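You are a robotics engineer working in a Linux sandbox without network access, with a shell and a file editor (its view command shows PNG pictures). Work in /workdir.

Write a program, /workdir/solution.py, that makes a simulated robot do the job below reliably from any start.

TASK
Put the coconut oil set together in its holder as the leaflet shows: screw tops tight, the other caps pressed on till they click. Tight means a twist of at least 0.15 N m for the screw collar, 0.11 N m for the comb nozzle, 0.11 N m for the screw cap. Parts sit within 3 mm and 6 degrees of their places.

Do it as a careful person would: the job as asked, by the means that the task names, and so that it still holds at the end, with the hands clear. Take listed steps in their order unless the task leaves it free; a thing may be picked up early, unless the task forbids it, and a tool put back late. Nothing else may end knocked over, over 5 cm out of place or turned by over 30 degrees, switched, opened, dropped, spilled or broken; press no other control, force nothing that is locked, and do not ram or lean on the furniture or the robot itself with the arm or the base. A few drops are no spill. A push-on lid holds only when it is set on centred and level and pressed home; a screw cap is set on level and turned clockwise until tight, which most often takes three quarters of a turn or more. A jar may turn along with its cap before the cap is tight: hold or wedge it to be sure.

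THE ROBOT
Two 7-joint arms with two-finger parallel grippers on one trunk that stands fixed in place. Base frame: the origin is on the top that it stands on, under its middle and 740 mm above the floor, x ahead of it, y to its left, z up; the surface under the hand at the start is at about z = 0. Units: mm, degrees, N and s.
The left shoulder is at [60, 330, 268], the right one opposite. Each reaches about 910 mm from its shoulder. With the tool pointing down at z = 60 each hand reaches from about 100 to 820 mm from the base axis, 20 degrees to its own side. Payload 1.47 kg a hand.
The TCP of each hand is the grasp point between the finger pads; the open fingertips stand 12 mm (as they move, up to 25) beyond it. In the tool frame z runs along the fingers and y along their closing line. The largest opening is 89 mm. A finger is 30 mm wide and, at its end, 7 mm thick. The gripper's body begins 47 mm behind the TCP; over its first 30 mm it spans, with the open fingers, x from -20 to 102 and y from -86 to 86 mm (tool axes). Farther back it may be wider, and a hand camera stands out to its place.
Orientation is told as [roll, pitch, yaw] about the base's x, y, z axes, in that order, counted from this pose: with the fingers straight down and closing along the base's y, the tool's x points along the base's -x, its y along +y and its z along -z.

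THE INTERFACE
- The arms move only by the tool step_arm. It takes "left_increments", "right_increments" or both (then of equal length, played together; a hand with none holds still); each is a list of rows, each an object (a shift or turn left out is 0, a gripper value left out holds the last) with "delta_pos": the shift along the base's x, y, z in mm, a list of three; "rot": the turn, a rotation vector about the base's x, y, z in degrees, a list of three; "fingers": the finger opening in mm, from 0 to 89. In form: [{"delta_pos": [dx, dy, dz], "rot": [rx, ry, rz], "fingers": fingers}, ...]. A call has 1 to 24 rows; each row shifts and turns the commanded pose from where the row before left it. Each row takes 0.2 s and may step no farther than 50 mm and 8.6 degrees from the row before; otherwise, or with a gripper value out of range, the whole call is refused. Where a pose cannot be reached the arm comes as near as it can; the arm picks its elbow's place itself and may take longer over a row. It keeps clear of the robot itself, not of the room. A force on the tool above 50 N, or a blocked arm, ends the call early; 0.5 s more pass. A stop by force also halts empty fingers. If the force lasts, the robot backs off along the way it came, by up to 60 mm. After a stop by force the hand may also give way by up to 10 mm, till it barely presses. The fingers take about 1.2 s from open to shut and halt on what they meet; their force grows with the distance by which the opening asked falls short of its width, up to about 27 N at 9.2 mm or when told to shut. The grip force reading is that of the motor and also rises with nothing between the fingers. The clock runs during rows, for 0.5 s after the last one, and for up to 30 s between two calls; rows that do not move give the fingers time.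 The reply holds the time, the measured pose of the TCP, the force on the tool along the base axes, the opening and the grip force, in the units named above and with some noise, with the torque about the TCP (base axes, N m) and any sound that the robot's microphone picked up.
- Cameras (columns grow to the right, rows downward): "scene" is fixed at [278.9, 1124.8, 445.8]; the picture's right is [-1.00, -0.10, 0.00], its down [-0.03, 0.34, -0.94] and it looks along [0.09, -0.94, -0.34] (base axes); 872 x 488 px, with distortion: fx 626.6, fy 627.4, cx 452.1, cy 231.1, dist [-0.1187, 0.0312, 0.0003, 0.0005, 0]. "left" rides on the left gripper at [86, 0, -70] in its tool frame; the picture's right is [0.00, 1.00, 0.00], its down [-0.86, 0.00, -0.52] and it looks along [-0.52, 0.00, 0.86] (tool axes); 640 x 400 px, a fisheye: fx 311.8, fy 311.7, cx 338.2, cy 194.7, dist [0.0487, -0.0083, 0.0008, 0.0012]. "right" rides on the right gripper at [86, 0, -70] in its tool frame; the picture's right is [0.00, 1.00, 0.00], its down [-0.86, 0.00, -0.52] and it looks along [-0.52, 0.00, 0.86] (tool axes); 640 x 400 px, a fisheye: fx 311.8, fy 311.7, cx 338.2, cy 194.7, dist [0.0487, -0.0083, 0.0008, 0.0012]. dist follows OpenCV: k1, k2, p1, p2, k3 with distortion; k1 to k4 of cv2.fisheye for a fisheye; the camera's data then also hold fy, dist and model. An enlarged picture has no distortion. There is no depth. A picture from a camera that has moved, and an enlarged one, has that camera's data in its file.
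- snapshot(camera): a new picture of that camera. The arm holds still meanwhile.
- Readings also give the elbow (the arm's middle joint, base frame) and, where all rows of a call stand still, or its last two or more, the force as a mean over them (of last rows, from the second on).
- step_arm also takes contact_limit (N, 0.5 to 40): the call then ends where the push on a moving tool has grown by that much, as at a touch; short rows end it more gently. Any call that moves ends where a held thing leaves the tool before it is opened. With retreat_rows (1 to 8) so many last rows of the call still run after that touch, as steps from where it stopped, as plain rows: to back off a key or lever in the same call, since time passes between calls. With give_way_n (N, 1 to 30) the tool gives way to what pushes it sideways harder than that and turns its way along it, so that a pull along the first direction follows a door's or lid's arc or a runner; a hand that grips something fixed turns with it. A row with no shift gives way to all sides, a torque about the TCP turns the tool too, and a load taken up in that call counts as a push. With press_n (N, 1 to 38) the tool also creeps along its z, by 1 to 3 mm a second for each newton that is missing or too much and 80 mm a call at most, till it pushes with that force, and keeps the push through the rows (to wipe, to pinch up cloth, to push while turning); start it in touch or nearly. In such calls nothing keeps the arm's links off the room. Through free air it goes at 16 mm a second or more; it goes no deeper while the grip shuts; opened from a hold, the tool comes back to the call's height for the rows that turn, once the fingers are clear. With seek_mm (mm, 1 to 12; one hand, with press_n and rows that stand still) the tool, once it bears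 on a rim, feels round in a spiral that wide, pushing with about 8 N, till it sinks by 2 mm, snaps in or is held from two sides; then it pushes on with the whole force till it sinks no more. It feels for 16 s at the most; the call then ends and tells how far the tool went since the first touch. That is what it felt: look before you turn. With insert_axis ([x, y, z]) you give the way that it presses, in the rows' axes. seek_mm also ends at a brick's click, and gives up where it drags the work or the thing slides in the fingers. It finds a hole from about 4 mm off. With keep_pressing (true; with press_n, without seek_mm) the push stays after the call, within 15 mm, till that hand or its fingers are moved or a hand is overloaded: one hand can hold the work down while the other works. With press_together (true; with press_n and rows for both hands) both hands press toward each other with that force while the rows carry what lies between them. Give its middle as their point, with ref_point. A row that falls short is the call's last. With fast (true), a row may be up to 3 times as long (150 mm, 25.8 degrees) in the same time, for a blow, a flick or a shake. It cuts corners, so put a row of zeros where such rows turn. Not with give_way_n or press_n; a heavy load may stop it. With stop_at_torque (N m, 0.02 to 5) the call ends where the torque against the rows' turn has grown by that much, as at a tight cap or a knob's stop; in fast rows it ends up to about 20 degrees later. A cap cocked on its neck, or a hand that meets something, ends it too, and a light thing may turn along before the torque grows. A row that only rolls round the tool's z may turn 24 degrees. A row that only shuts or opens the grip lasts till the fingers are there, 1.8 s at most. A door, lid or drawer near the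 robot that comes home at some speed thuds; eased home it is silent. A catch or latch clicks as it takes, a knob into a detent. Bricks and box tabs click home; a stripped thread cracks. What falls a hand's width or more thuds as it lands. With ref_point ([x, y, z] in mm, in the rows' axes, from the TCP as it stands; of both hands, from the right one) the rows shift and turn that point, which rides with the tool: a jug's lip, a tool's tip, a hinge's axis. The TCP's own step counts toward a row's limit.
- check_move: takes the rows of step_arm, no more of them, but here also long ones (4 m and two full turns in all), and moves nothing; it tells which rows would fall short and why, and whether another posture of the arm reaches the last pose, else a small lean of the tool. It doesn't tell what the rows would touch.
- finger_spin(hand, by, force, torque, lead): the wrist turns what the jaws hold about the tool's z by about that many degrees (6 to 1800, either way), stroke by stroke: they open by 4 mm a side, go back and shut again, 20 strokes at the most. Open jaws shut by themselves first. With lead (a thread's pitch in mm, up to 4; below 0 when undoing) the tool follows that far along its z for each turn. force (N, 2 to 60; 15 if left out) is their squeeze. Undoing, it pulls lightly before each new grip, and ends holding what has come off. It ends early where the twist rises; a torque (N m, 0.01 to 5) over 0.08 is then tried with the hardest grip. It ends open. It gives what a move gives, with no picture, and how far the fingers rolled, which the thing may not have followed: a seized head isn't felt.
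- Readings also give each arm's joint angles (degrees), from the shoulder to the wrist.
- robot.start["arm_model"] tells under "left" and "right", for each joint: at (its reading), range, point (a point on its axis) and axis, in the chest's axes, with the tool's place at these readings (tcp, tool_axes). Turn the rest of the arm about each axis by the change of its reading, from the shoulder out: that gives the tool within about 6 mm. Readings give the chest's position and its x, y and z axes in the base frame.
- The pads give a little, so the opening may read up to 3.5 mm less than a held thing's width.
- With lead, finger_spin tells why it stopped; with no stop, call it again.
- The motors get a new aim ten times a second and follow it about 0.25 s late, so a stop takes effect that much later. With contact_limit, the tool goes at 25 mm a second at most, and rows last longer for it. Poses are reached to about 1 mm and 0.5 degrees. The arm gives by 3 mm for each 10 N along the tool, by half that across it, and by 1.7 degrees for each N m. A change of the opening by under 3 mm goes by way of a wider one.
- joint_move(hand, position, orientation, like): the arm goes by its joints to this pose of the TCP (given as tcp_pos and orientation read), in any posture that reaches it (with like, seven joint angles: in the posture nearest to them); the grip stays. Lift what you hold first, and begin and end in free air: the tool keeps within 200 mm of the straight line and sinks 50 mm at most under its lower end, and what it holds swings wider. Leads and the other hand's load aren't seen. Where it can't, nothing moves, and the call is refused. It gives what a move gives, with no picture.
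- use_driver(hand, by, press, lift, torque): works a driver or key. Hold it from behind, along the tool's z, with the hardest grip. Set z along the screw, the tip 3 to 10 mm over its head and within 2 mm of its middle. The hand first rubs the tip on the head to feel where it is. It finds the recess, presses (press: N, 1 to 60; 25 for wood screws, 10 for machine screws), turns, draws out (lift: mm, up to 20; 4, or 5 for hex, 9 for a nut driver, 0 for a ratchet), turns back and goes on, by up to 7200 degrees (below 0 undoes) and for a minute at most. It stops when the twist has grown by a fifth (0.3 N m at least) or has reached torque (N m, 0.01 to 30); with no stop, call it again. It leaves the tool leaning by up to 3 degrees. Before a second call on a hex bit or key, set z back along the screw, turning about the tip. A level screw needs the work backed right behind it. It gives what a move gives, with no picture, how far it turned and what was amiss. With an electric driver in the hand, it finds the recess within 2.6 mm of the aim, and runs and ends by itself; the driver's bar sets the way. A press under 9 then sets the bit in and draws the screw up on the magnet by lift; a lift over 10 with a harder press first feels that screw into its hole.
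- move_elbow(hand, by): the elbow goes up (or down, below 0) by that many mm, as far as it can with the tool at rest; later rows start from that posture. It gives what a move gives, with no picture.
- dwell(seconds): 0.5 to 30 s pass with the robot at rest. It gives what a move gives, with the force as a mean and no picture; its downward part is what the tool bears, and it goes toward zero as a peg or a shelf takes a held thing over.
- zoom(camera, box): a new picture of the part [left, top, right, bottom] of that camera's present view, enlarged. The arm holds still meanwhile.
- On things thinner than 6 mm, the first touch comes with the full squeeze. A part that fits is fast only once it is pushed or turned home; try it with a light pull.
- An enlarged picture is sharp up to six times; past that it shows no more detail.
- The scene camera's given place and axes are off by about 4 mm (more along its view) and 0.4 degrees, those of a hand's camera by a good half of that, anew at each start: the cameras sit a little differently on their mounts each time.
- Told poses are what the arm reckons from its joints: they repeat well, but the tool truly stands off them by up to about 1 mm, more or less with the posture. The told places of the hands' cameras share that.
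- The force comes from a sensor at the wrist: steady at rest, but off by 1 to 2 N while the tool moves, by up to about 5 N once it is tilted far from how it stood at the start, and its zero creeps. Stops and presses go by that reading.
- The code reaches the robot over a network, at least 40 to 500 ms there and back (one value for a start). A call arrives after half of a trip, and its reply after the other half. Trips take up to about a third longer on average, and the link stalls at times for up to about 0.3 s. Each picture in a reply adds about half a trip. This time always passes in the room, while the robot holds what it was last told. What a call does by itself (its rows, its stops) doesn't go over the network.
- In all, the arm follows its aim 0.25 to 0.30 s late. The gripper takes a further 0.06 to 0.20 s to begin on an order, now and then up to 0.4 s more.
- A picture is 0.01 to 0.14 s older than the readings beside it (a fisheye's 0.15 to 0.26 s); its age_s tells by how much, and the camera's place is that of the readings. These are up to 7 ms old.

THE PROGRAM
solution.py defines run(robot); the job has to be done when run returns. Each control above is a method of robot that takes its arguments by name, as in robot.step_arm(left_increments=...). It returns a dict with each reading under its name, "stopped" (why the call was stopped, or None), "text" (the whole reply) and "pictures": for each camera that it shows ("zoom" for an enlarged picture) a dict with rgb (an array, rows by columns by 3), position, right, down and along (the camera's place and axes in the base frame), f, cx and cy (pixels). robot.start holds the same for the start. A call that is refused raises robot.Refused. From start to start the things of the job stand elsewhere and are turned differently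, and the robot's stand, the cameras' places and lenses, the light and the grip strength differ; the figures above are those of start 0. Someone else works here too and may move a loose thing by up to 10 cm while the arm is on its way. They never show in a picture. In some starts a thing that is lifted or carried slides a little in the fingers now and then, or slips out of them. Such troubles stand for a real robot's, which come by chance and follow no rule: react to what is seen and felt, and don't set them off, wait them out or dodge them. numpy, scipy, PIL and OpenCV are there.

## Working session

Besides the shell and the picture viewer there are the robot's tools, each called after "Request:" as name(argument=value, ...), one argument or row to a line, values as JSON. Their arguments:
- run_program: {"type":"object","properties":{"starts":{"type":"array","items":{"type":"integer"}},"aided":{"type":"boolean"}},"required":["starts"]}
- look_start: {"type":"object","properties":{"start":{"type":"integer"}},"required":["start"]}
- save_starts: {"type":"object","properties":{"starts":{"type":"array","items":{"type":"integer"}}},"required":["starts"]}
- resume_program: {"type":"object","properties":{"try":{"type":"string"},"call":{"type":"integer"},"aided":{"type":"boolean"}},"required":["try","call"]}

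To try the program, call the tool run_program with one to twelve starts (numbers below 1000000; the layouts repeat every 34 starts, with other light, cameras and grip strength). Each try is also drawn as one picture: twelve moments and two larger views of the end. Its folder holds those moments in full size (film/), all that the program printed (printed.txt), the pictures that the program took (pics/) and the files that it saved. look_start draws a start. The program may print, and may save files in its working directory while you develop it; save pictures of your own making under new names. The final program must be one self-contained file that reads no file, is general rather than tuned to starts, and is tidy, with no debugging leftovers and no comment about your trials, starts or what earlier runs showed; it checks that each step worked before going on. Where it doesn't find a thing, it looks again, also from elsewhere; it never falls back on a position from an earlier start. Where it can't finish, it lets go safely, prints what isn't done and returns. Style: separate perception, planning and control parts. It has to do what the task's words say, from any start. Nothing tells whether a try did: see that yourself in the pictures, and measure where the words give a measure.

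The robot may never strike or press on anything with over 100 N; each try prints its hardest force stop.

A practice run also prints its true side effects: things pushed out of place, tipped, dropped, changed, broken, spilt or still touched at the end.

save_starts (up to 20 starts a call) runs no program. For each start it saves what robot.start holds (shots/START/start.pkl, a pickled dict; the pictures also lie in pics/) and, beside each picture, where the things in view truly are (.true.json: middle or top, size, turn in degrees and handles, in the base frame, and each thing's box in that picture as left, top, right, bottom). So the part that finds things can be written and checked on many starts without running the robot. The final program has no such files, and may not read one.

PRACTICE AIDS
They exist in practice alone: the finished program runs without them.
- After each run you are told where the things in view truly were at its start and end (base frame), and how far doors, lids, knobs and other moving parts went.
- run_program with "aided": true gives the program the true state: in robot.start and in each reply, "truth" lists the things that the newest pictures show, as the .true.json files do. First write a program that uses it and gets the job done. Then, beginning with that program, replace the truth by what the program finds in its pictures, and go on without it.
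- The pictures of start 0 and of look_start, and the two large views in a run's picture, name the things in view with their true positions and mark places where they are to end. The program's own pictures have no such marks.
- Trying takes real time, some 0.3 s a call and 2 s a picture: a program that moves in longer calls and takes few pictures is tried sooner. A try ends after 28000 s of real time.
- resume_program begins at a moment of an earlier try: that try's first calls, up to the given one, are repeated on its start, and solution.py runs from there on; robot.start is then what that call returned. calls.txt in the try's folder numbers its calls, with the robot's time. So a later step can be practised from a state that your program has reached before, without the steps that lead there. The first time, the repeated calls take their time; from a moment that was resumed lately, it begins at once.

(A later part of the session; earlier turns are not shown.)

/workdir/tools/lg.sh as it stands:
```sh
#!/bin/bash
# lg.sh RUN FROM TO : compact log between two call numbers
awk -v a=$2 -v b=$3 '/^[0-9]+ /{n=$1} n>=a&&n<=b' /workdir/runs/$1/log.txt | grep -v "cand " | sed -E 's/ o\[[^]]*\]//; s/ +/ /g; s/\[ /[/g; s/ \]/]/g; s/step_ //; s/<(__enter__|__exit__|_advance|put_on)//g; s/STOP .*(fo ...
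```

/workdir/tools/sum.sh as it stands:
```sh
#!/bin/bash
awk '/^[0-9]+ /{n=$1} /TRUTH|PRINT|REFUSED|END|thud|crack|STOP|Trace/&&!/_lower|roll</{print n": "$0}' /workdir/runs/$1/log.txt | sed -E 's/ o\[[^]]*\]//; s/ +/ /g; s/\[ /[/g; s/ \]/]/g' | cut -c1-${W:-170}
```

View /workdir/runs/039_start59/film.png

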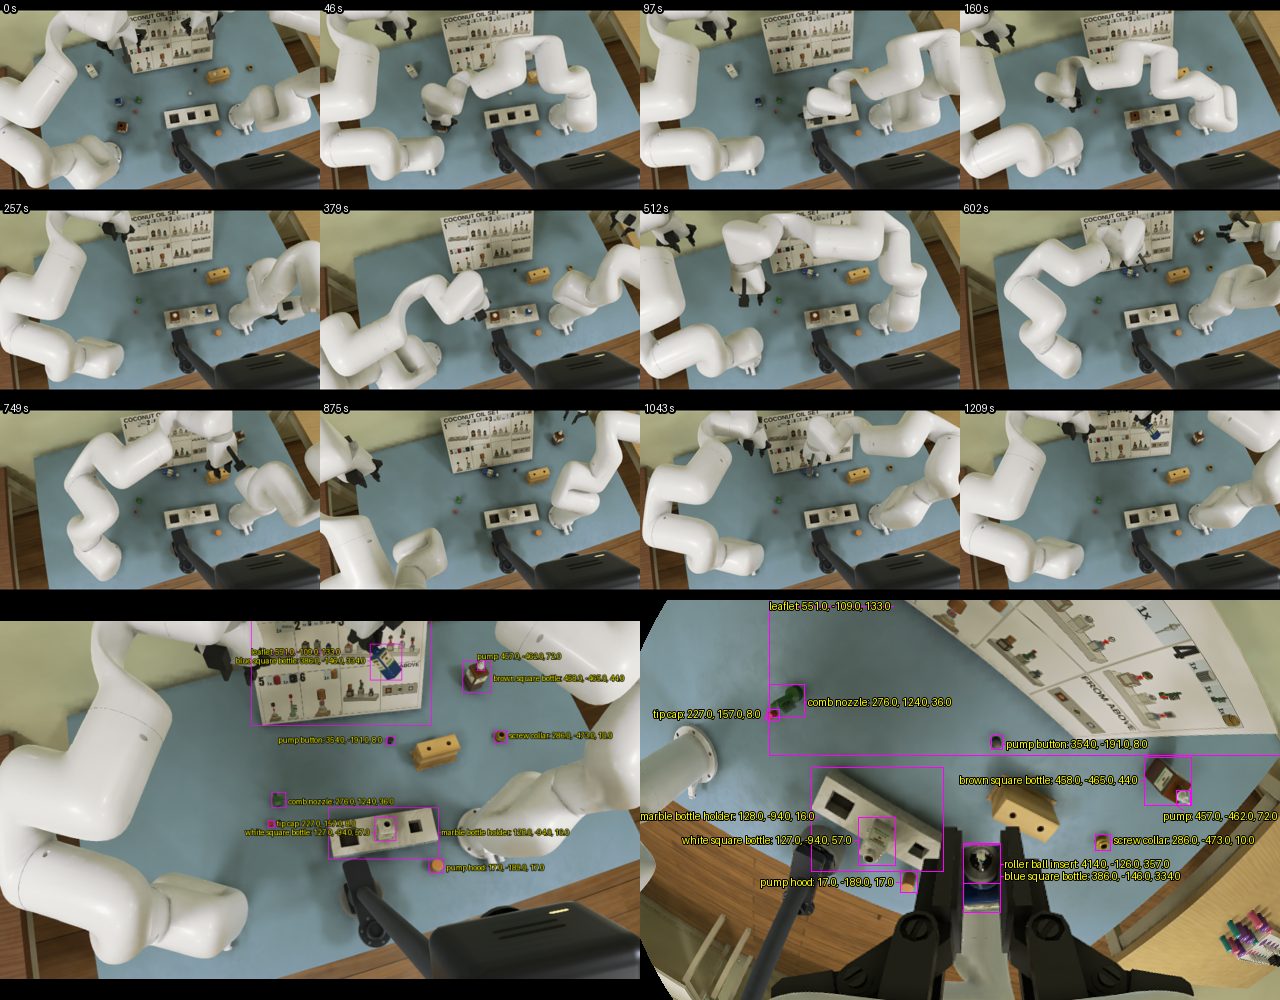

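```bash
cd /workdir && W=150 tools/lg.sh 039_start59 146 187 | grep -v "fit .*_standing\|_fallen" | sed 's/_hop<joints<//; s/ Mz [-0-9.]*//'; grep "bears cap.* True" runs/039_start59/log.txt | sed -E 's/\[ +/[/g; s/ +/ /g; s/identify<_examine<search//; s/true.*//'; grep "fit cap track<_aim_at" runs/039_start59/log.txt | cut -c1-100
```

```text
146 242s l fingers<_release<_bring_home p[118.8 -170.9 107.5] F[-0.3 -0.2 0.5] w 26.2
147 244s l line<_bring_home<fit p[118.2 -170.6 134.8] F[-0.5 0. 0.3] w 26.2
148 0s zoom l look<_look_at<_inspect pic44
 fit roller seated<_inspect<_bring_home sup 0.75/189 d[0.4 0.7 0.6] r[0. 0. 0.] true[-0.6 0.3 0.6]
149 245s l _hovering<fit p[118.5 -170.6 156.6] F[-0.2 0.1 0.8] w 26.2
150 248s r fingers<take p[-81.1 -714.6 377.5] F[-0.2 -0.3 0.1] w 37.1
151 250s joint l _reach p[414.3 124.5 377.4] F[-0.4 -0.2 0.8] w 26.2 dq 1
152 252s joint r _reach p[34.7 -441. 158.4] F[0.5 -0.9 0.1] w 37.1 dq 1
153 257s r line<_hovering p[34.1 -441.7 65.2] F[0.8 -0.6 0.1] w 37.1
154 0s zoom r look<_look_at<_aim_at pic45
 fit cap track<_aim_at<_grip sup 0.58/300 d[-1.4 3.2 0.] r[0. 0. 0.] true[-1.5 0.6 0.]
155 259s r line<_grip<take p[41.3 -428.1 51.3] F[0.8 -0.9 0.1] w 37.1
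156 260s r _hovering<take p[33.5 -455.8 173.6] F[0.5 -1. 0.] w 37.1
PRINT screw cap: the right hand fell short of its aim
157 266s r fingers<take p[33.5 -455.8 173.1] F[0.7 -0.9 -0.] w 37.1
158 267s joint r _reach p[56.1 -442. 162.6] F[0.5 -0.8 0.] w 37.1 dq 2
159 272s r line<_hovering p[56.3 -442. 66.8] F[0.6 -0.7 0.2] w 37.1
160 0s zoom r look<_look_at<_aim_at pic46
 fit cap track<_aim_at<_grip sup 0.71/300 d[-0.5 -1. 0.] r[0. 0. 0.] true[-1.5 0.3 0.]
161 274s r line<_grip<take p[52.4 -429.8 53.7] F[0.3 -1.1 0.2] w 37.1
162 275s r _hovering<take p[58.8 -453.8 175.8] F[0.1 -0.9 -0.2] w 37.1
PRINT screw cap: the right hand fell short of its aim
163 281s r fingers<take p[58.8 -453.9 176.2] F[0.4 -0.9 -0.1] w 37.1
164 282s joint r _reach p[36.2 -442.2 163.5] F[0.4 -0.8 0.2] w 37.1 dq 3
165 286s r line<_hovering p[36. -441.9 66.8] F[0.5 -0.7 0.1] w 37.1
166 0s zoom r look<_look_at<_aim_at pic47
 fit cap track<_aim_at<_grip sup 0.71/300 d[-0.1 1.1 0.] r[0. 0. 0.] true[-1.5 0.6 0.]
167 288s r line<_grip<take p[41.5 -428.6 52.3] F[0.6 -1. 0.2] w 37.1
168 290s r _hovering<take p[35.3 -452.3 174.1] F[0.7 -0.6 0.] w 37.1
PRINT screw cap: the right hand fell short of its aim
169 295s r fingers<take p[34.9 -452.3 174.1] F[0.4 -0.8 0.1] w 37.1
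170 297s joint r _reach p[56.1 -442.5 163.4] F[0.8 -0.8 0.] w 37.1 dq 2
171 301s r line<_hovering p[56.3 -441.9 66.5] F[0.3 -0.8 0.1] w 37.1
172 0s zoom r look<_look_at<_aim_at pic48
 fit cap track<_aim_at<_grip sup 0.72/300 d[-0.5 -0.9 0.] r[0. 0. 0.] true[-1.5 0.4 0.]
173 303s r line<_grip<take p[51.6 -429.7 53.9] F[0.5 -0.9 0.3] w 37.1
174 305s r _hovering<take p[58.7 -454.1 176.] F[0.2 -0.7 -0.1] w 37.1
PRINT screw cap: the right hand fell short of its aim
175 310s r fingers<take p[58.6 -454.1 175.9] F[0.4 -0.9 -0.1] w 37.1
176 311s joint r _reach p[55.2 -456.1 212.1] F[0.4 -1. 0.] w 37.1 dq 1
177 315s joint r _reach p[-10.6 -512. 161.1] F[0.4 -0.8 -0.1] w 37.1 dq 1
178 321s r line<_hovering p[46.1 -454.9 56.5] F[0.6 -0.9 -0.2] w 37.1
179 0s zoom r look<_look_at<_aim_at pic49
 fit cap track<_aim_at<_grip sup 0.85/300 d[-1.6 -1. 0.] r[0. 0. 0.] true[-0.1 -0.9 0.]
180 323s r line<_grip<take p[46.6 -426. 39.5] F[0.6 -1.1 0.] w 37.1
181 324s r fingers<_grip<take p[46.6 -426.1 39.5] F[0.8 -1. 0.] w 22.8
182 327s r _hovering<take p[-9.8 -514. 161.4] F[1.1 -1. -0.1] w 22.8
183 335s joint r _reach p[376.3 -571.7 407.3] F[-0.6 -0.2 0.] w 22.8 dq 1
184 336s joint r _reach p[415.1 -534.4 377.5] F[-0.2 -0.2 0.2] w 22.8 dq 1
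185 340s joint r _reach p[468.8 -404.1 401.7] F[0.5 0.3 -0.1] w 0.0 dq 21 HEARD thud STOP left the tool
PRINT screw cap: it slipped out of the fingers
 TRUTH moved cap [-242. -696. -380.] -> [-1213. -336. -718.] [-734.0, -703.0] -29.0
186 342s r fingers<check_load p[468. -405.9 402.1] F[0.1 -0.3 0.1] w 50.4 HEARD thud, thud, thud
 TRUTH moved cap [-1213. -336. -718.] -> [-1215. -338. -722.] [-740.0, -704.0] -31.0
187 0s snaps s view<search<_find pic50
 bears cap  True sup 0.74/300 col 0.53 tilt 0 at[43.4 -407.2 0. ] 
 bears cap  True sup 0.69/197 col 0.38 tilt 73 at[119.9 -184.4 43.2] 
 bears cap  True sup 0.56/300 col 0.38 tilt 90 at[358.9 -73.9 11.7] 
 bears cap  True sup 0.78/181 col 0.44 tilt 90 at[117.3 5.1 43.7] 
 bears cap  True sup 0.45/300 col 0.21 tilt 0 at[365. -71.9 0. ] 
 bears cap  True sup 0.52/300 col 0.45 tilt 62 at[374. -71.5 10.3] 
 bears cap  True sup 0.50/300 col 0.53 tilt 0 at[472.1 -491.1 0. ] 
 bears cap  True sup 0.64/300 col 0.23 tilt 90 at[351.7 -67.4 11.7] 
 bears cap  True sup 0.67/300 col 0.25 tilt 90 at[376.3 -83.9 11.7] 
 bears cap  True sup 0.61/300 col 0.25 tilt 90 at[421.2 -60.7 11.7] 
   fit cap track<_aim_at<_grip sup 0.58/300 d[-1.4  3.2  0. ] r[0. 0. 0.] true[-1.5  0.6  0. ]
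   fit cap track<_aim_at<_grip sup 0.71/300 d[-0.5 -1.   0. ] r[0. 0. 0.] true[-1.5  0.3  0. ]
   fit cap track<_aim_at<_grip sup 0.71/300 d[-0.1  1.1  0. ] r[0. 0. 0.] true[-1.5  0.6  0. ]
   fit cap track<_aim_at<_grip sup 0.72/300 d[-0.5 -0.9  0. ] r[0. 0. 0.] true[-1.5  0.4  0. ]
   fit cap track<_aim_at<_grip sup 0.85/300 d[-1.6 -1.   0. ] r[0. 0. 0.] true[-0.1 -0.9  0. ]
   fit cap track<_aim_at<_grip sup 0.43/213 d[ 6.4 -0.9  0. ] r[-0. -0.  1.] true[  19.3 1343.1  782
   fit cap track<_aim_at<_grip sup 0.32/300 d[-15.1  -1.5   0. ] r[0.  0.  0.4] true[ 1064.  -1177.4
   fit cap track<_aim_at<_grip sup 0.66/150 d[ 5.9 -5.2  0. ] r[-0.  0. -0.] true[  812.6 -1117.8   
   fit cap track<_aim_at<_grip sup 0.35/300 d[-1.8  5.8  0. ] r[ -0.   -0.  -13.8] true[  691.4 -151
   fit cap track<_aim_at<_grip sup 0.17/300 d[-0.9 -2.5  0. ] r[0. 0. 0.] true[-1581.8  -257.    740
   fit cap track<_aim_at<_grip sup 0.34/300 d[-7.6 -3.2  0. ] r[0.  0.  2.5] true[-1577.8   353.3   
   fit cap track<_aim_at<_grip sup 0.11/300 d[-6.  -4.7  0. ] r[0. 0. 0.] true[1300.4 1074.6  740. ]
   fit cap track<_aim_at<_grip sup 0.31/269 d[-18.5 -14.8   0. ] r[-0.   0.   0.6] true[-1186.5 -109
   fit cap track<_aim_at<_grip sup 0.42/295 d[ 0.7 15.3  0. ] r[-0.  -0.   0.6] true[1197.  1093.5  
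   fit cap track<_aim_at<_grip sup 0.36/300 d[13.8 -4.1  0. ] r[ 0.   0.  -2.2] true[-1611.7  -333.8
```

```bash
cd /workdir && W=130 tools/sum.sh 039_start83 | grep -v "REFUSED" | uniq -f1 -c | cut -c1-150 | head -30; n=$(grep -B12 -m1 "PRINT comb nozzle: the wrist" runs/039_start83/log.txt | grep -E "^[0-9]+ " | head -1 | cut -d' ' -f1); awk -v a=$((n-12)) -v b=$((n+26)) '/^[0-9]+ /{k=$1} k>=a&&k<=b' runs/039_start83/log.txt | sed -E 's/ +/ /g; s/\[ /[/g; s/ F\[[^]]*\]//; s/step_ //; s/STOP.*/STOP/' | cut -c1-150
```

```text
      1 258: PRINT screw cap: the wrist has no room to turn it
      1 340: PRINT screw cap: it does not get tight
     24 507: PRINT comb nozzle: the wrist has no room to turn it
      1 731: PRINT Giving up: the comb nozzle does not get home
      1 733: PRINT Not done: comb nozzle, tip cap, pump button, pump hood
      1 733: END calls 733 pics 85 cpu 70 real 1782 MB 279
487 854s joint l _hop<joints<_reach p[462.8 402.1 377.3] o[0.1 -0.3 -170. ] Mz 0.00 w 35.0 dq 0
488 856s joint r _hop<joints<_reach p[404.4 213. 150.6] o[-0.2 0. -115.9] Mz 0.01 w 40.3 dq 0
489 858s r line<_hovering<__enter__ p[404.8 212.8 115.9] o[-0.2 -0.2 -116.1] Mz 0.01 w 40.3
490 0s zoom r look<_look_at<_aim_at pic61
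 fit nozzle track<_aim_at<_grip sup 0.76/222 d[0. 0.3 0. ] r[0. 0. 0.] true[0.4 0.5 0. ] 2.0
491 864s r line<_grip<take p[404.6 212.7 29.1] o[-0.2 -0.1 -116.1] Mz 0.00 w 40.3
492 865s r fingers<_grip<take p[404.5 212.6 29.1] o[-0.2 -0.1 -116.1] Mz 0.01 w 27.0
493 867s r _hovering<__exit__<take p[404.1 212.6 150.7] o[-0.2 -0.2 -116.1] Mz 0.01 w 27.0
494 871s joint l _hop<joints<_reach p[304.6 309.5 446.3] o[0.1 0.1 179. ] Mz -0.01 w 35.0 dq 0
495 872s joint l _hop<joints<_reach p[287.1 290.4 437.5] o[0. 0.2 170. ] Mz 0.00 w 35.0 dq 0
496 874s joint r _hop<joints<_reach p[393.8 42.2 226.1] o[-0.2 0. -156. ] Mz 0.00 w 27.0 dq 7
497 876s joint r _hop<joints<_reach p[176.3 160.5 194.2] o[0.1 0.1 -176.3] Mz 0.01 w 27.0 dq 4
498 878s joint r _hop<joints<_reach p[185. 256.9 176.9] o[0.2 0.3 -150.7] Mz 0.01 w 27.0 dq 1
499 880s r line<_hovering<__enter__ p[185.4 256.6 154.9] o[-0.1 -0.1 -150.8] Mz 0.01 w 27.0 miss[0.4 -0. 30.8]
500 0s zoom r look<_take_aim<fit pic62
 fit nozzle in_hand<_take_aim<fit sup 0.61/200 d[-0.3 -0.1 0. ] r[0. 0. 0.] true[-0. -0.2 -0.2] 2.3
 fit nozzle in_hand<_take_aim<fit sup 0.71/199 d[0.3 -0.1 0.7] r[0. 0. 0.] true[0.6 -0.2 0.5] 2.3
 fit white track<_take_aim<fit sup 0.75/208 d[0.3 1.2 0. ] r[0. 0. -0.] true[0.6 -0.4 0. ] 0.4
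501 882s r line<_insert<_bring_home p[184.5 257.8 138. ] o[-0.1 -0.1 -150.8] Mz 0.01 w 27.0 miss[-0.4 -0.3 13.9]
502 884s r _lower<_peck_in<_insert p[184.5 257.8 130.1] o[-0.1 -0.1 -150.8] Mz 0.01 w 27.0 miss[-0.4 -0.3 6. ] STOP
503 885s r bear<_screw<_bring_home p[184.6 257.6 130.1] o[-0.3 0. -150.8] Mz 0.00 w 27.0 miss[-0.3 -0.3 6. ]
504 888s r roll<_screw<_bring_home p[184.6 257.6 129.1] o[-0.2 -0.4 107.4] Mz 0.02 w 27.0 miss[-0.2 0.1 5. ]
505 889s r bear<_release<_bring_home p[185. 257.5 129.2] o[0. -0.4 107.5] Mz 0.03 w 27.0 miss[0.1 -0. 5.1]
506 890s r fingers<_release<_bring_home p[185.1 257.5 129.2] o[-0.4 -0.2 107.5] Mz 0.00 w 39.1
507 892s r _hovering<__exit__<fit p[185.8 257.9 177.3] o[-0.4 -0.2 107.4] Mz 0.00 w 39.1
PRINT comb nozzle: the wrist has no room to turn it
508 894s r fingers<fasten_again<_advance p[185.3 258. 177. ] o[-0.4 -0.2 107.5] Mz 0.01 w 41.0
509 896s joint l _hop<joints<_reach p[415.3 125. 378. ] o[0. -0.2 150. ] Mz -0.01 w 35.0 dq 1
510 897s joint r _hop<joints<_reach p[184.8 258.2 216.7] o[0.1 0.1 120.7] Mz 0.01 w 41.0 dq 0
511 898s r line<_hovering<__enter__ p[184.9 258.1 216.3] o[0.1 0.2 120.6] Mz 0.01 w 41.0
512 0s zoom r look<_look_at<_aim_at pic63
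 fit nozzle track<_aim_at<_grip sup 0.60/227 d[0.4 0.2 0. ] r[0. 0. 0.] true[0.1 0.2 0.1] 2.6
513 904s r line<_grip<fasten_again p[184.8 257.4 128.9] o[0.2 0.2 120.6] Mz 0.01 w 41.0
514 905s r fingers<_grip<fasten_again p[184.8 257.4 129.1] o[0.1 0.2 120.6] Mz 0.00 w 27.0
515 907s r _lower<_peck_in<_insert p[184.6 258.2 129.1] o[0.1 0.5 120.6] Mz 0.01 w 27.0 miss[-0.1 0.1 5.1] STOP
516 908s r bear<_release<_bring_home p[184.5 258.2 129.1] o[0.1 0.5 120.6] Mz 0.01 w 27.0 miss[-0.2 0.1 5.1]
517 909s r fingers<_release<_bring_home p[184.5 258.2 129. ] o[0.1 0.5 120.6] Mz 0.01 w 38.8
518 911s r _hovering<__exit__<fasten_again p[184.5 258.1 216.6] o[0.1 0.5 120.6] Mz 0.00 w 38.8
PRINT comb nozzle: the wrist has no room to turn it
519 913s r fingers<fasten_again<_advance p[184.4 257.8 216.1] o[0.1 0.6 120.6] Mz 0.01 w 40.7
520 914s joint r _hop<joints<_reach p[184.7 257.7 216.1] o[0.1 -0.2 116.8] Mz 0.01 w 40.7 dq 0
521 915s r line<_hovering<__enter__ p[184.6 257.7 216.1] o[0.1 -0.2 116.8] Mz 0.01 w 40.7
522 0s zoom r look<_look_at<_aim_at pic64
 fit nozzle track<_aim_at<_grip sup 0.64/229 d[1. 0.3 0. ] r[0. 0. 0.] true[0.4 0.1 0.1] -1.4
523 921s r line<_grip<fasten_again p[185.7 257.6 128.7] o[0.1 -0.1 116.8] Mz 0.01 w 40.7
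524 922s r fingers<_grip<fasten_again p[185.7 257.6 128.9] o[0.1 -0.2 116.8] Mz 0.01 w 27.0
525 924s r _lower<_peck_in<_insert p[185.2 257.8 129. ] o[0.1 -0.2 116.8] Mz 0.00 w 27.0 miss[0.5 -0.2 5.2] STOP
```

```bash
cd /workdir && ls && wc -l src/*.py
```

```text
pics
runs
shots
solution.py
src
start0
tools
view
    36 src/00_head.py
   164 src/10_geometry.py
   149 src/20_robot.py
    33 src/25_parts.py
   102 src/30_camera.py
    41 src/32_colours.py
   127 src/34_shapes.py
    88 src/35_things.py
    93 src/36_fitting.py
   180 src/40_survey.py
   237 src/42_closeups.py
   178 src/50_planning.py
    58 src/52_world.py
   412 src/54_plans.py
    43 src/56_views.py
   118 src/60_control.py
    33 src/62_eye.py
   113 src/64_crew.py
   143 src/66_scout.py
   294 src/70_skills.py
   104 src/80_job.py
  2746 total
```

```bash
cd /workdir && cat src/70_skills.py
```

```text
PITCH = 3.0
PRESS_FORCES = (8.0, 11.5, 15.0)
PECKS = np.array([0.17 * np.sqrt(k) * level(137.5 * k) for k in range(220)])
AIMING_ERROR = 0.8
MOUTH_PLAY = 0.6


class Skills:
    """The steps that bring a part from where it is to its seat; each raises Trouble if it does not work."""

    def __init__(self, crew):
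        self.crew, self.world, self.planner = crew, crew.world, crew.planner

    def take(self, name, move):
        """Picks a part up."""
        self.crew.arms[move.hand].fingers(move.opening)
        try:
            with self._hovering(move) as arm:
                self._grip(arm, name, move)
        except Blocked:
            if name in self.world.places and not is_upright(self.world.places[name]):
                self.world.lose(name)
            raise
        if not self.crew.load:
            raise Trouble("it slipped out of the fingers")

    def set_down(self, spots):
        """Puts the load on the table, at the first of these spots that will do."""
        hand, name, grip, _ = self.crew.load
        move = first_good(self.planner.set_down(hand, name, grip, spot) for spot in spots)
        if not move:
            raise Trouble("there is no way to set it down")
        with self._hovering(move) as arm:
            self._lower(arm, move.goal, 12, 4)
            self._release(arm)
        pose = self.world.places[name]
        pose = Pose.upright(pose.p, pose.yaw) if is_upright(pose) else pose
        self.world.places[name] = pose.shifted(-UP * lowest(name, pose))

    def fit(self, move):
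        """Brings the load to its seat and makes it fast."""
        with self._hovering(move) as arm:
            self._take_aim(arm)
            self._bring_home(arm, move)

    def fasten_again(self, name, move):
        """Takes hold of a part that is on its seat but not known to be fast, and makes it so."""
        self.crew.arms[move.hand].fingers(move.opening)
        with self._hovering(move) as arm:
            self._grip(arm, name, move)
            self._bring_home(arm, move)

    @contextlib.contextmanager
    def _hovering(self, move):
        """Brings a hand to a move's hover and afterwards, whatever happens, back up."""
        arm = self.crew.arms[move.hand]
        try:
            self.crew.travel(move.hand, move.postures)
            try:
                arm.line(move.hover, contact_limit=10)
                yield arm
            finally:
                self._withdraw(arm, move)
        except Blocked:
            self.planner.failures.append(move)
            self.crew.doubt_load()
            raise

    def _withdraw(self, arm, move):
        for _ in range(2):
            out = self._back_out(arm, move)
            if not arm.play(arm.rows_to(out, out.shifted(move.high.p - move.hover.p), step=25))["stopped"]:
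                break
        self.crew.check_load()

    @staticmethod
    def _back_out(arm, move):
        """The pose at the hover's height that the tool gets to by the way that it came."""
        way = move.hover.p - move.goal.p
        return arm.aim.shifted(way * max(move.hover.p[2] - arm.aim.p[2], 0) / way[2])

    def _look_at(self, arm, things, covers, margin):
        """A close-up of what can be seen of these (name, pose)."""
        eye = self.crew.eyes[arm.name]
        seen = [pose @ SHAPES[name].outline(pose, eye.camera(), covers, 60)[0] for name, pose in things]
        return eye.look(np.vstack(seen + [things[0][1] @ SHAPES[things[0][0]].corners[-1:]]), margin)

    def _grip(self, arm, name, move):
        """From the hover: goes down to a part and shuts the fingers on it."""
        aimed = self._aim_at(arm, name, move)
        arm.line(aimed.hover, aimed.goal, step=15, contact_limit=8)
        arm.fingers(0)
        if not (grips(name, arm.opening) if is_upright(self.world.places[name]) else arm.opening > EMPTY):
            arm.fingers(move.opening)
            self.world.lose(name)
            raise Blocked("the fingers did not get it")
        self.crew.load = Load(arm.name, name, centred(name, arm.pose.inverse() @ self.world.places.pop(name)))

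    def _aim_at(self, arm, name, move):
        """Finds a part anew from the hover, and returns the move with the changes that this calls for."""
        old, covers = self.world.places[name], self.world.covers([name])
        reach = 18 if is_lying(old) else 8
        view = self._look_at(arm, [(name, old)], covers, reach + 4)
        fit = view.track(name, old, covers, reach, reach)
        if fit.support < TRACKED or fit.count < FEWEST_EDGES:
            self.world.lose(name)
            raise Trouble("it is not where it was")
        self.world.places[name] = view.right_way_round(name, fit.pose, covers)
        if self.world.places[name] is not fit.pose:
            raise Trouble("it is the other way round")
        middle = old @ (0, 0, PARTS[name].waist)
        shift, turned = fit.pose @ (0, 0, PARTS[name].waist) - middle, wrap(bearing(fit.pose) - bearing(old))
        if name == "nozzle" and is_upright(old):
            if abs(wrap(fit.pose.yaw - move.goal.yaw, 180)) > 31:
                raise Trouble("its comb is in the way of the fingers")
            turned = 0.0
        hover, goal = (pose.turned(UP * turned, middle).shifted(shift) for pose in (move.hover, move.goal))
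        move = move._replace(hover=hover, goal=goal)
        if (np.linalg.norm(shift) > 4 or abs(turned) > 6) and not self.planner.can_follow(name, move):
            raise Trouble("it stands otherwise than it seemed from afar")
        return move

    def _release(self, arm):
        _, name, grip, _ = self.crew.load
        arm.bear(arm.pose, 0)
        self.world.places[name], self.crew.load = arm.pose @ grip, None
        arm.fingers(max(PARTS[name].width, arm.opening) + SPARE_OPENING - 2)

    def _take_aim(self, arm):
        """Measures the load and what it goes onto in one picture."""
        world, (hand, name, grip, _) = self.world, self.crew.load
        onto, held, seat = PARTS[name].onto, arm.pose @ grip, world.seat(name)
        mouth_at = world.top([onto])
        ring = Cylinder(Pose(seat.p * [1, 1, 0]), PARTS[name].width / 2 + 9, mouth_at - 15, mouth_at + 3).outline()
        view = self.crew.eyes[hand].look(np.vstack([held @ SHAPES[name].corners, ring]), 4)
        fit = view.in_hand(name, held)
        if fit.support < (TRACKED if agree(fit.pose, held) else SURE):
            self.crew.load = Load(hand, name, arm.pose.inverse() @ view.slid(name, held).pose)
            self.crew.doubt_load()
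            raise Trouble("it has slid in the fingers")
        self.crew.load = Load(hand, name, arm.pose.inverse() @ fit.pose)
        guide, skip = ("blue with roller", [onto, "roller"]) if name == "cap" else (onto, [onto])
        target = view.track(guide, world.places[onto], world.covers(skip) + [(SHAPES[name], fit.pose)], 5, 2)
        if target.support < (FAINT if agree(target.pose, world.places[onto]) else TRACKED):
            world.lose("holder")
            raise Blocked("its place is not where it was")
        world.move(onto, target.pose)

    @staticmethod
    def _lower(arm, goal, slow_from, limit):
        """Goes down to a little past the goal, or till the tool meets something; tells whether it did."""
        slow = Pose(np.r_[goal.p[:2], min(goal.p[2] + slow_from, arm.aim.p[2])], goal.R)
        rows = arm.rows_to(Pose(np.r_[goal.p[:2], arm.aim.p[2]], goal.R), slow, step=4)
        rows += arm.rows_to(goal.shifted(-UP * 3), step=2, start=slow)
        return bool(arm.play(rows, contact_limit=limit)["stopped"])

    def _height(self, arm):
        """How far the load is over its seat."""
        _, name, grip, _ = self.crew.load
        return (arm.pose @ grip).p[2] - self.world.seat(name).p[2]

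    def _bring_home(self, arm, move):
        """Lowers the load onto its seat, makes it fast, lets go of it and looks at it."""
        name = self.crew.load.name
        part, clicks = PARTS[name], self.crew.link.clicks
        goal = self._insert(arm)
        try:
            if part.how == "press":
                self._press(arm, goal, clicks)
            elif part.how == "screw":
                self._screw(arm)
        finally:
            self._release(arm)
        if part.how == "press" and self.crew.link.clicks == clicks:
            self._press_from_above(arm, name)
        arm.line(self._back_out(arm, move))
        self._inspect(arm, name)

    def _has_entered(self, arm):
        return self._height(arm) < PARTS[self.crew.load.name].travel

    def _insert(self, arm):
        """Lowers the load till it bears on its seat, not on a rim; returns the tool pose that has it home."""
        _, name, grip, _ = self.crew.load
        seat, yaw = self.world.seat(name), (arm.pose @ grip).yaw
        if name in POCKETS:
            yaw += wrap(seat.yaw - yaw, 90)
        goal = Pose.upright(seat.p, yaw) @ grip.inverse()
        entry = self.world.top(self.world.in_line_with(seat.p) + [PARTS[name].onto]) - seat.p[2] + 3
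        if self._height(arm) > entry:
            arm.line(goal.shifted(UP * self._height(arm)), goal.shifted(UP * entry), step=10)
        goal = self._peck_in(arm, goal)
        if not self._has_entered(arm):
            raise Blocked("it came down on a rim")
        return goal

    def _peck_in(self, arm, aim):
        """Lowers the load at the likeliest spot round the aim; each touch on a rim rules out the spots near it."""
        name = self.crew.load.name
        odds = np.hypot(np.linalg.norm(PECKS, axis=1), AIMING_ERROR) ** -3
        for _ in range(24):
            goal = aim.shifted(PECKS[np.argmax(odds)])
            if name == "collar":
                self._centre_pump(arm, goal)
            self._lower(arm, goal, PARTS[name].travel + 8, 8 if name in POCKETS else 3)
            if self._has_entered(arm):
                break
            apart = np.linalg.norm((aim.p + PECKS - arm.pose.p)[:, :2], axis=1)
            odds *= 1 - 0.95 * np.exp(-(apart / MOUTH_PLAY) ** 2)
            arm.line(arm.aim.shifted(UP * 3))
        return goal

    @staticmethod
    def _centre_pump(arm, goal):
        """Swirls the collar round the loose pump, just over its flange, which nudges the pump to the middle."""
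        middle = goal.shifted(UP * 16)
        swirl = [middle.shifted(radius * level(36 * k)) for k, radius in enumerate(np.linspace(5.6, 4.2, 20))]
        arm.line(middle, *swirl, middle, contact_limit=8)

    def _press(self, arm, goal, clicks):
        """Presses the load home by the grip, as hard as that bears."""
        for force in PRESS_FORCES:
            if self.crew.link.clicks == clicks:
                arm.bear(goal, force)

    def _press_from_above(self, arm, name):
        """Presses on a part's top with the shut fingers till it clicks."""
        clicks, top = self.crew.link.clicks, self.world.seat(name) @ (0, 0, SHAPES[name].height)
        goal = Pose(top - arm.aim.R[:, 2] * fingertip(0), arm.aim.R)
        above = goal.shifted(UP * 14)
        arm.line(arm.aim.shifted(UP * (above.p[2] - arm.aim.p[2])), above)
        arm.fingers(0)
        self._lower(arm, goal, 10, 4)
        for force in (12, 18, 25):
            if self.crew.link.clicks == clicks:
                arm.bear(goal, force)
        arm.line(above)
        arm.fingers(PARTS[name].width + SPARE_OPENING)

    def _screw(self, arm):
        """Turns the load clockwise, stroke by stroke, till it is tight."""
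        name, idle = self.crew.load.name, arm.twist
        for _ in range(10):
            stroke, early = self._room_to_turn(arm, 60), self._height(arm) > 3.5
            arm.bear(Pose.tool(self.world.seat(name).p, arm.aim.yaw), 4 if early else 1)
            if arm.roll(stroke, 24 if early else 14, PITCH, stop_at_torque=0.08)["stopped"]:
                if self._tighten(arm, idle + 1.5 * PARTS[name].twist) > idle + 1.25 * PARTS[name].twist:
                    return
        raise Trouble("it does not get tight")

    def _room_to_turn(self, arm, wanted):
        """How far the wrist can turn the load clockwise; takes a new grip further back if that is less than wanted."""
        hand, name, grip, _ = self.crew.load
        ahead, back = self.planner.roll_range(hand, name, arm.q, self.crew.solids(other_hand(hand)))
        if ahead >= wanted:
            return ahead
        if name == "nozzle":
            back = clear_of_comb((arm.pose @ grip).yaw - arm.pose.yaw, back)
        if ahead + back < 18:
            raise Trouble("the wrist has no room to turn it")
        if back > 0:
            arm.bear(arm.pose, 0)
            held = Pose.upright(np.r_[self.world.seat(name).p[:2], (arm.pose @ grip).p[2]], (arm.pose @ grip).yaw)
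            arm.fingers(regrip_opening(name))
            arm.play(arm.rows_to(Pose.tool(np.r_[held.p[:2], arm.aim.p[2]], arm.aim.yaw)))
            arm.roll(-back)
            arm.fingers(0)
            self.crew.load = Load(hand, name, arm.pose.inverse() @ held)
        return ahead + back

    def _tighten(self, arm, enough):
        """Turns on in small steps till the twist is enough or no longer grows; returns the greatest twist."""
        steps, twists = min(self._room_to_turn(arm, 36) / 3, 20), [arm.twist]
        while twists[-1] < enough and len(twists) <= steps:
            arm.roll(3)
            twists.append(arm.twist)
        arm.roll(-2)
        return max(twists)

    def _inspect(self, arm, name):
        """Makes sure by sight that a part is home."""
        seat = Pose.upright(self.world.seat(name).p, self.world.places[name].yaw)
        covers = self.world.covers([name])
        view = self._look_at(arm, [(name, seat)], covers, 10)
        fit = view.seated(name, seat, covers)
        if fit.support < FAINT:
            self.world.lose(name)
            raise Trouble("it is not to be seen on its seat")
        self.world.places[name] = fit.pose
        if fit.pose.p[2] > seat.p[2] + 3:
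            raise Trouble("it stands too high")
        self.world.places[name] = seat
```

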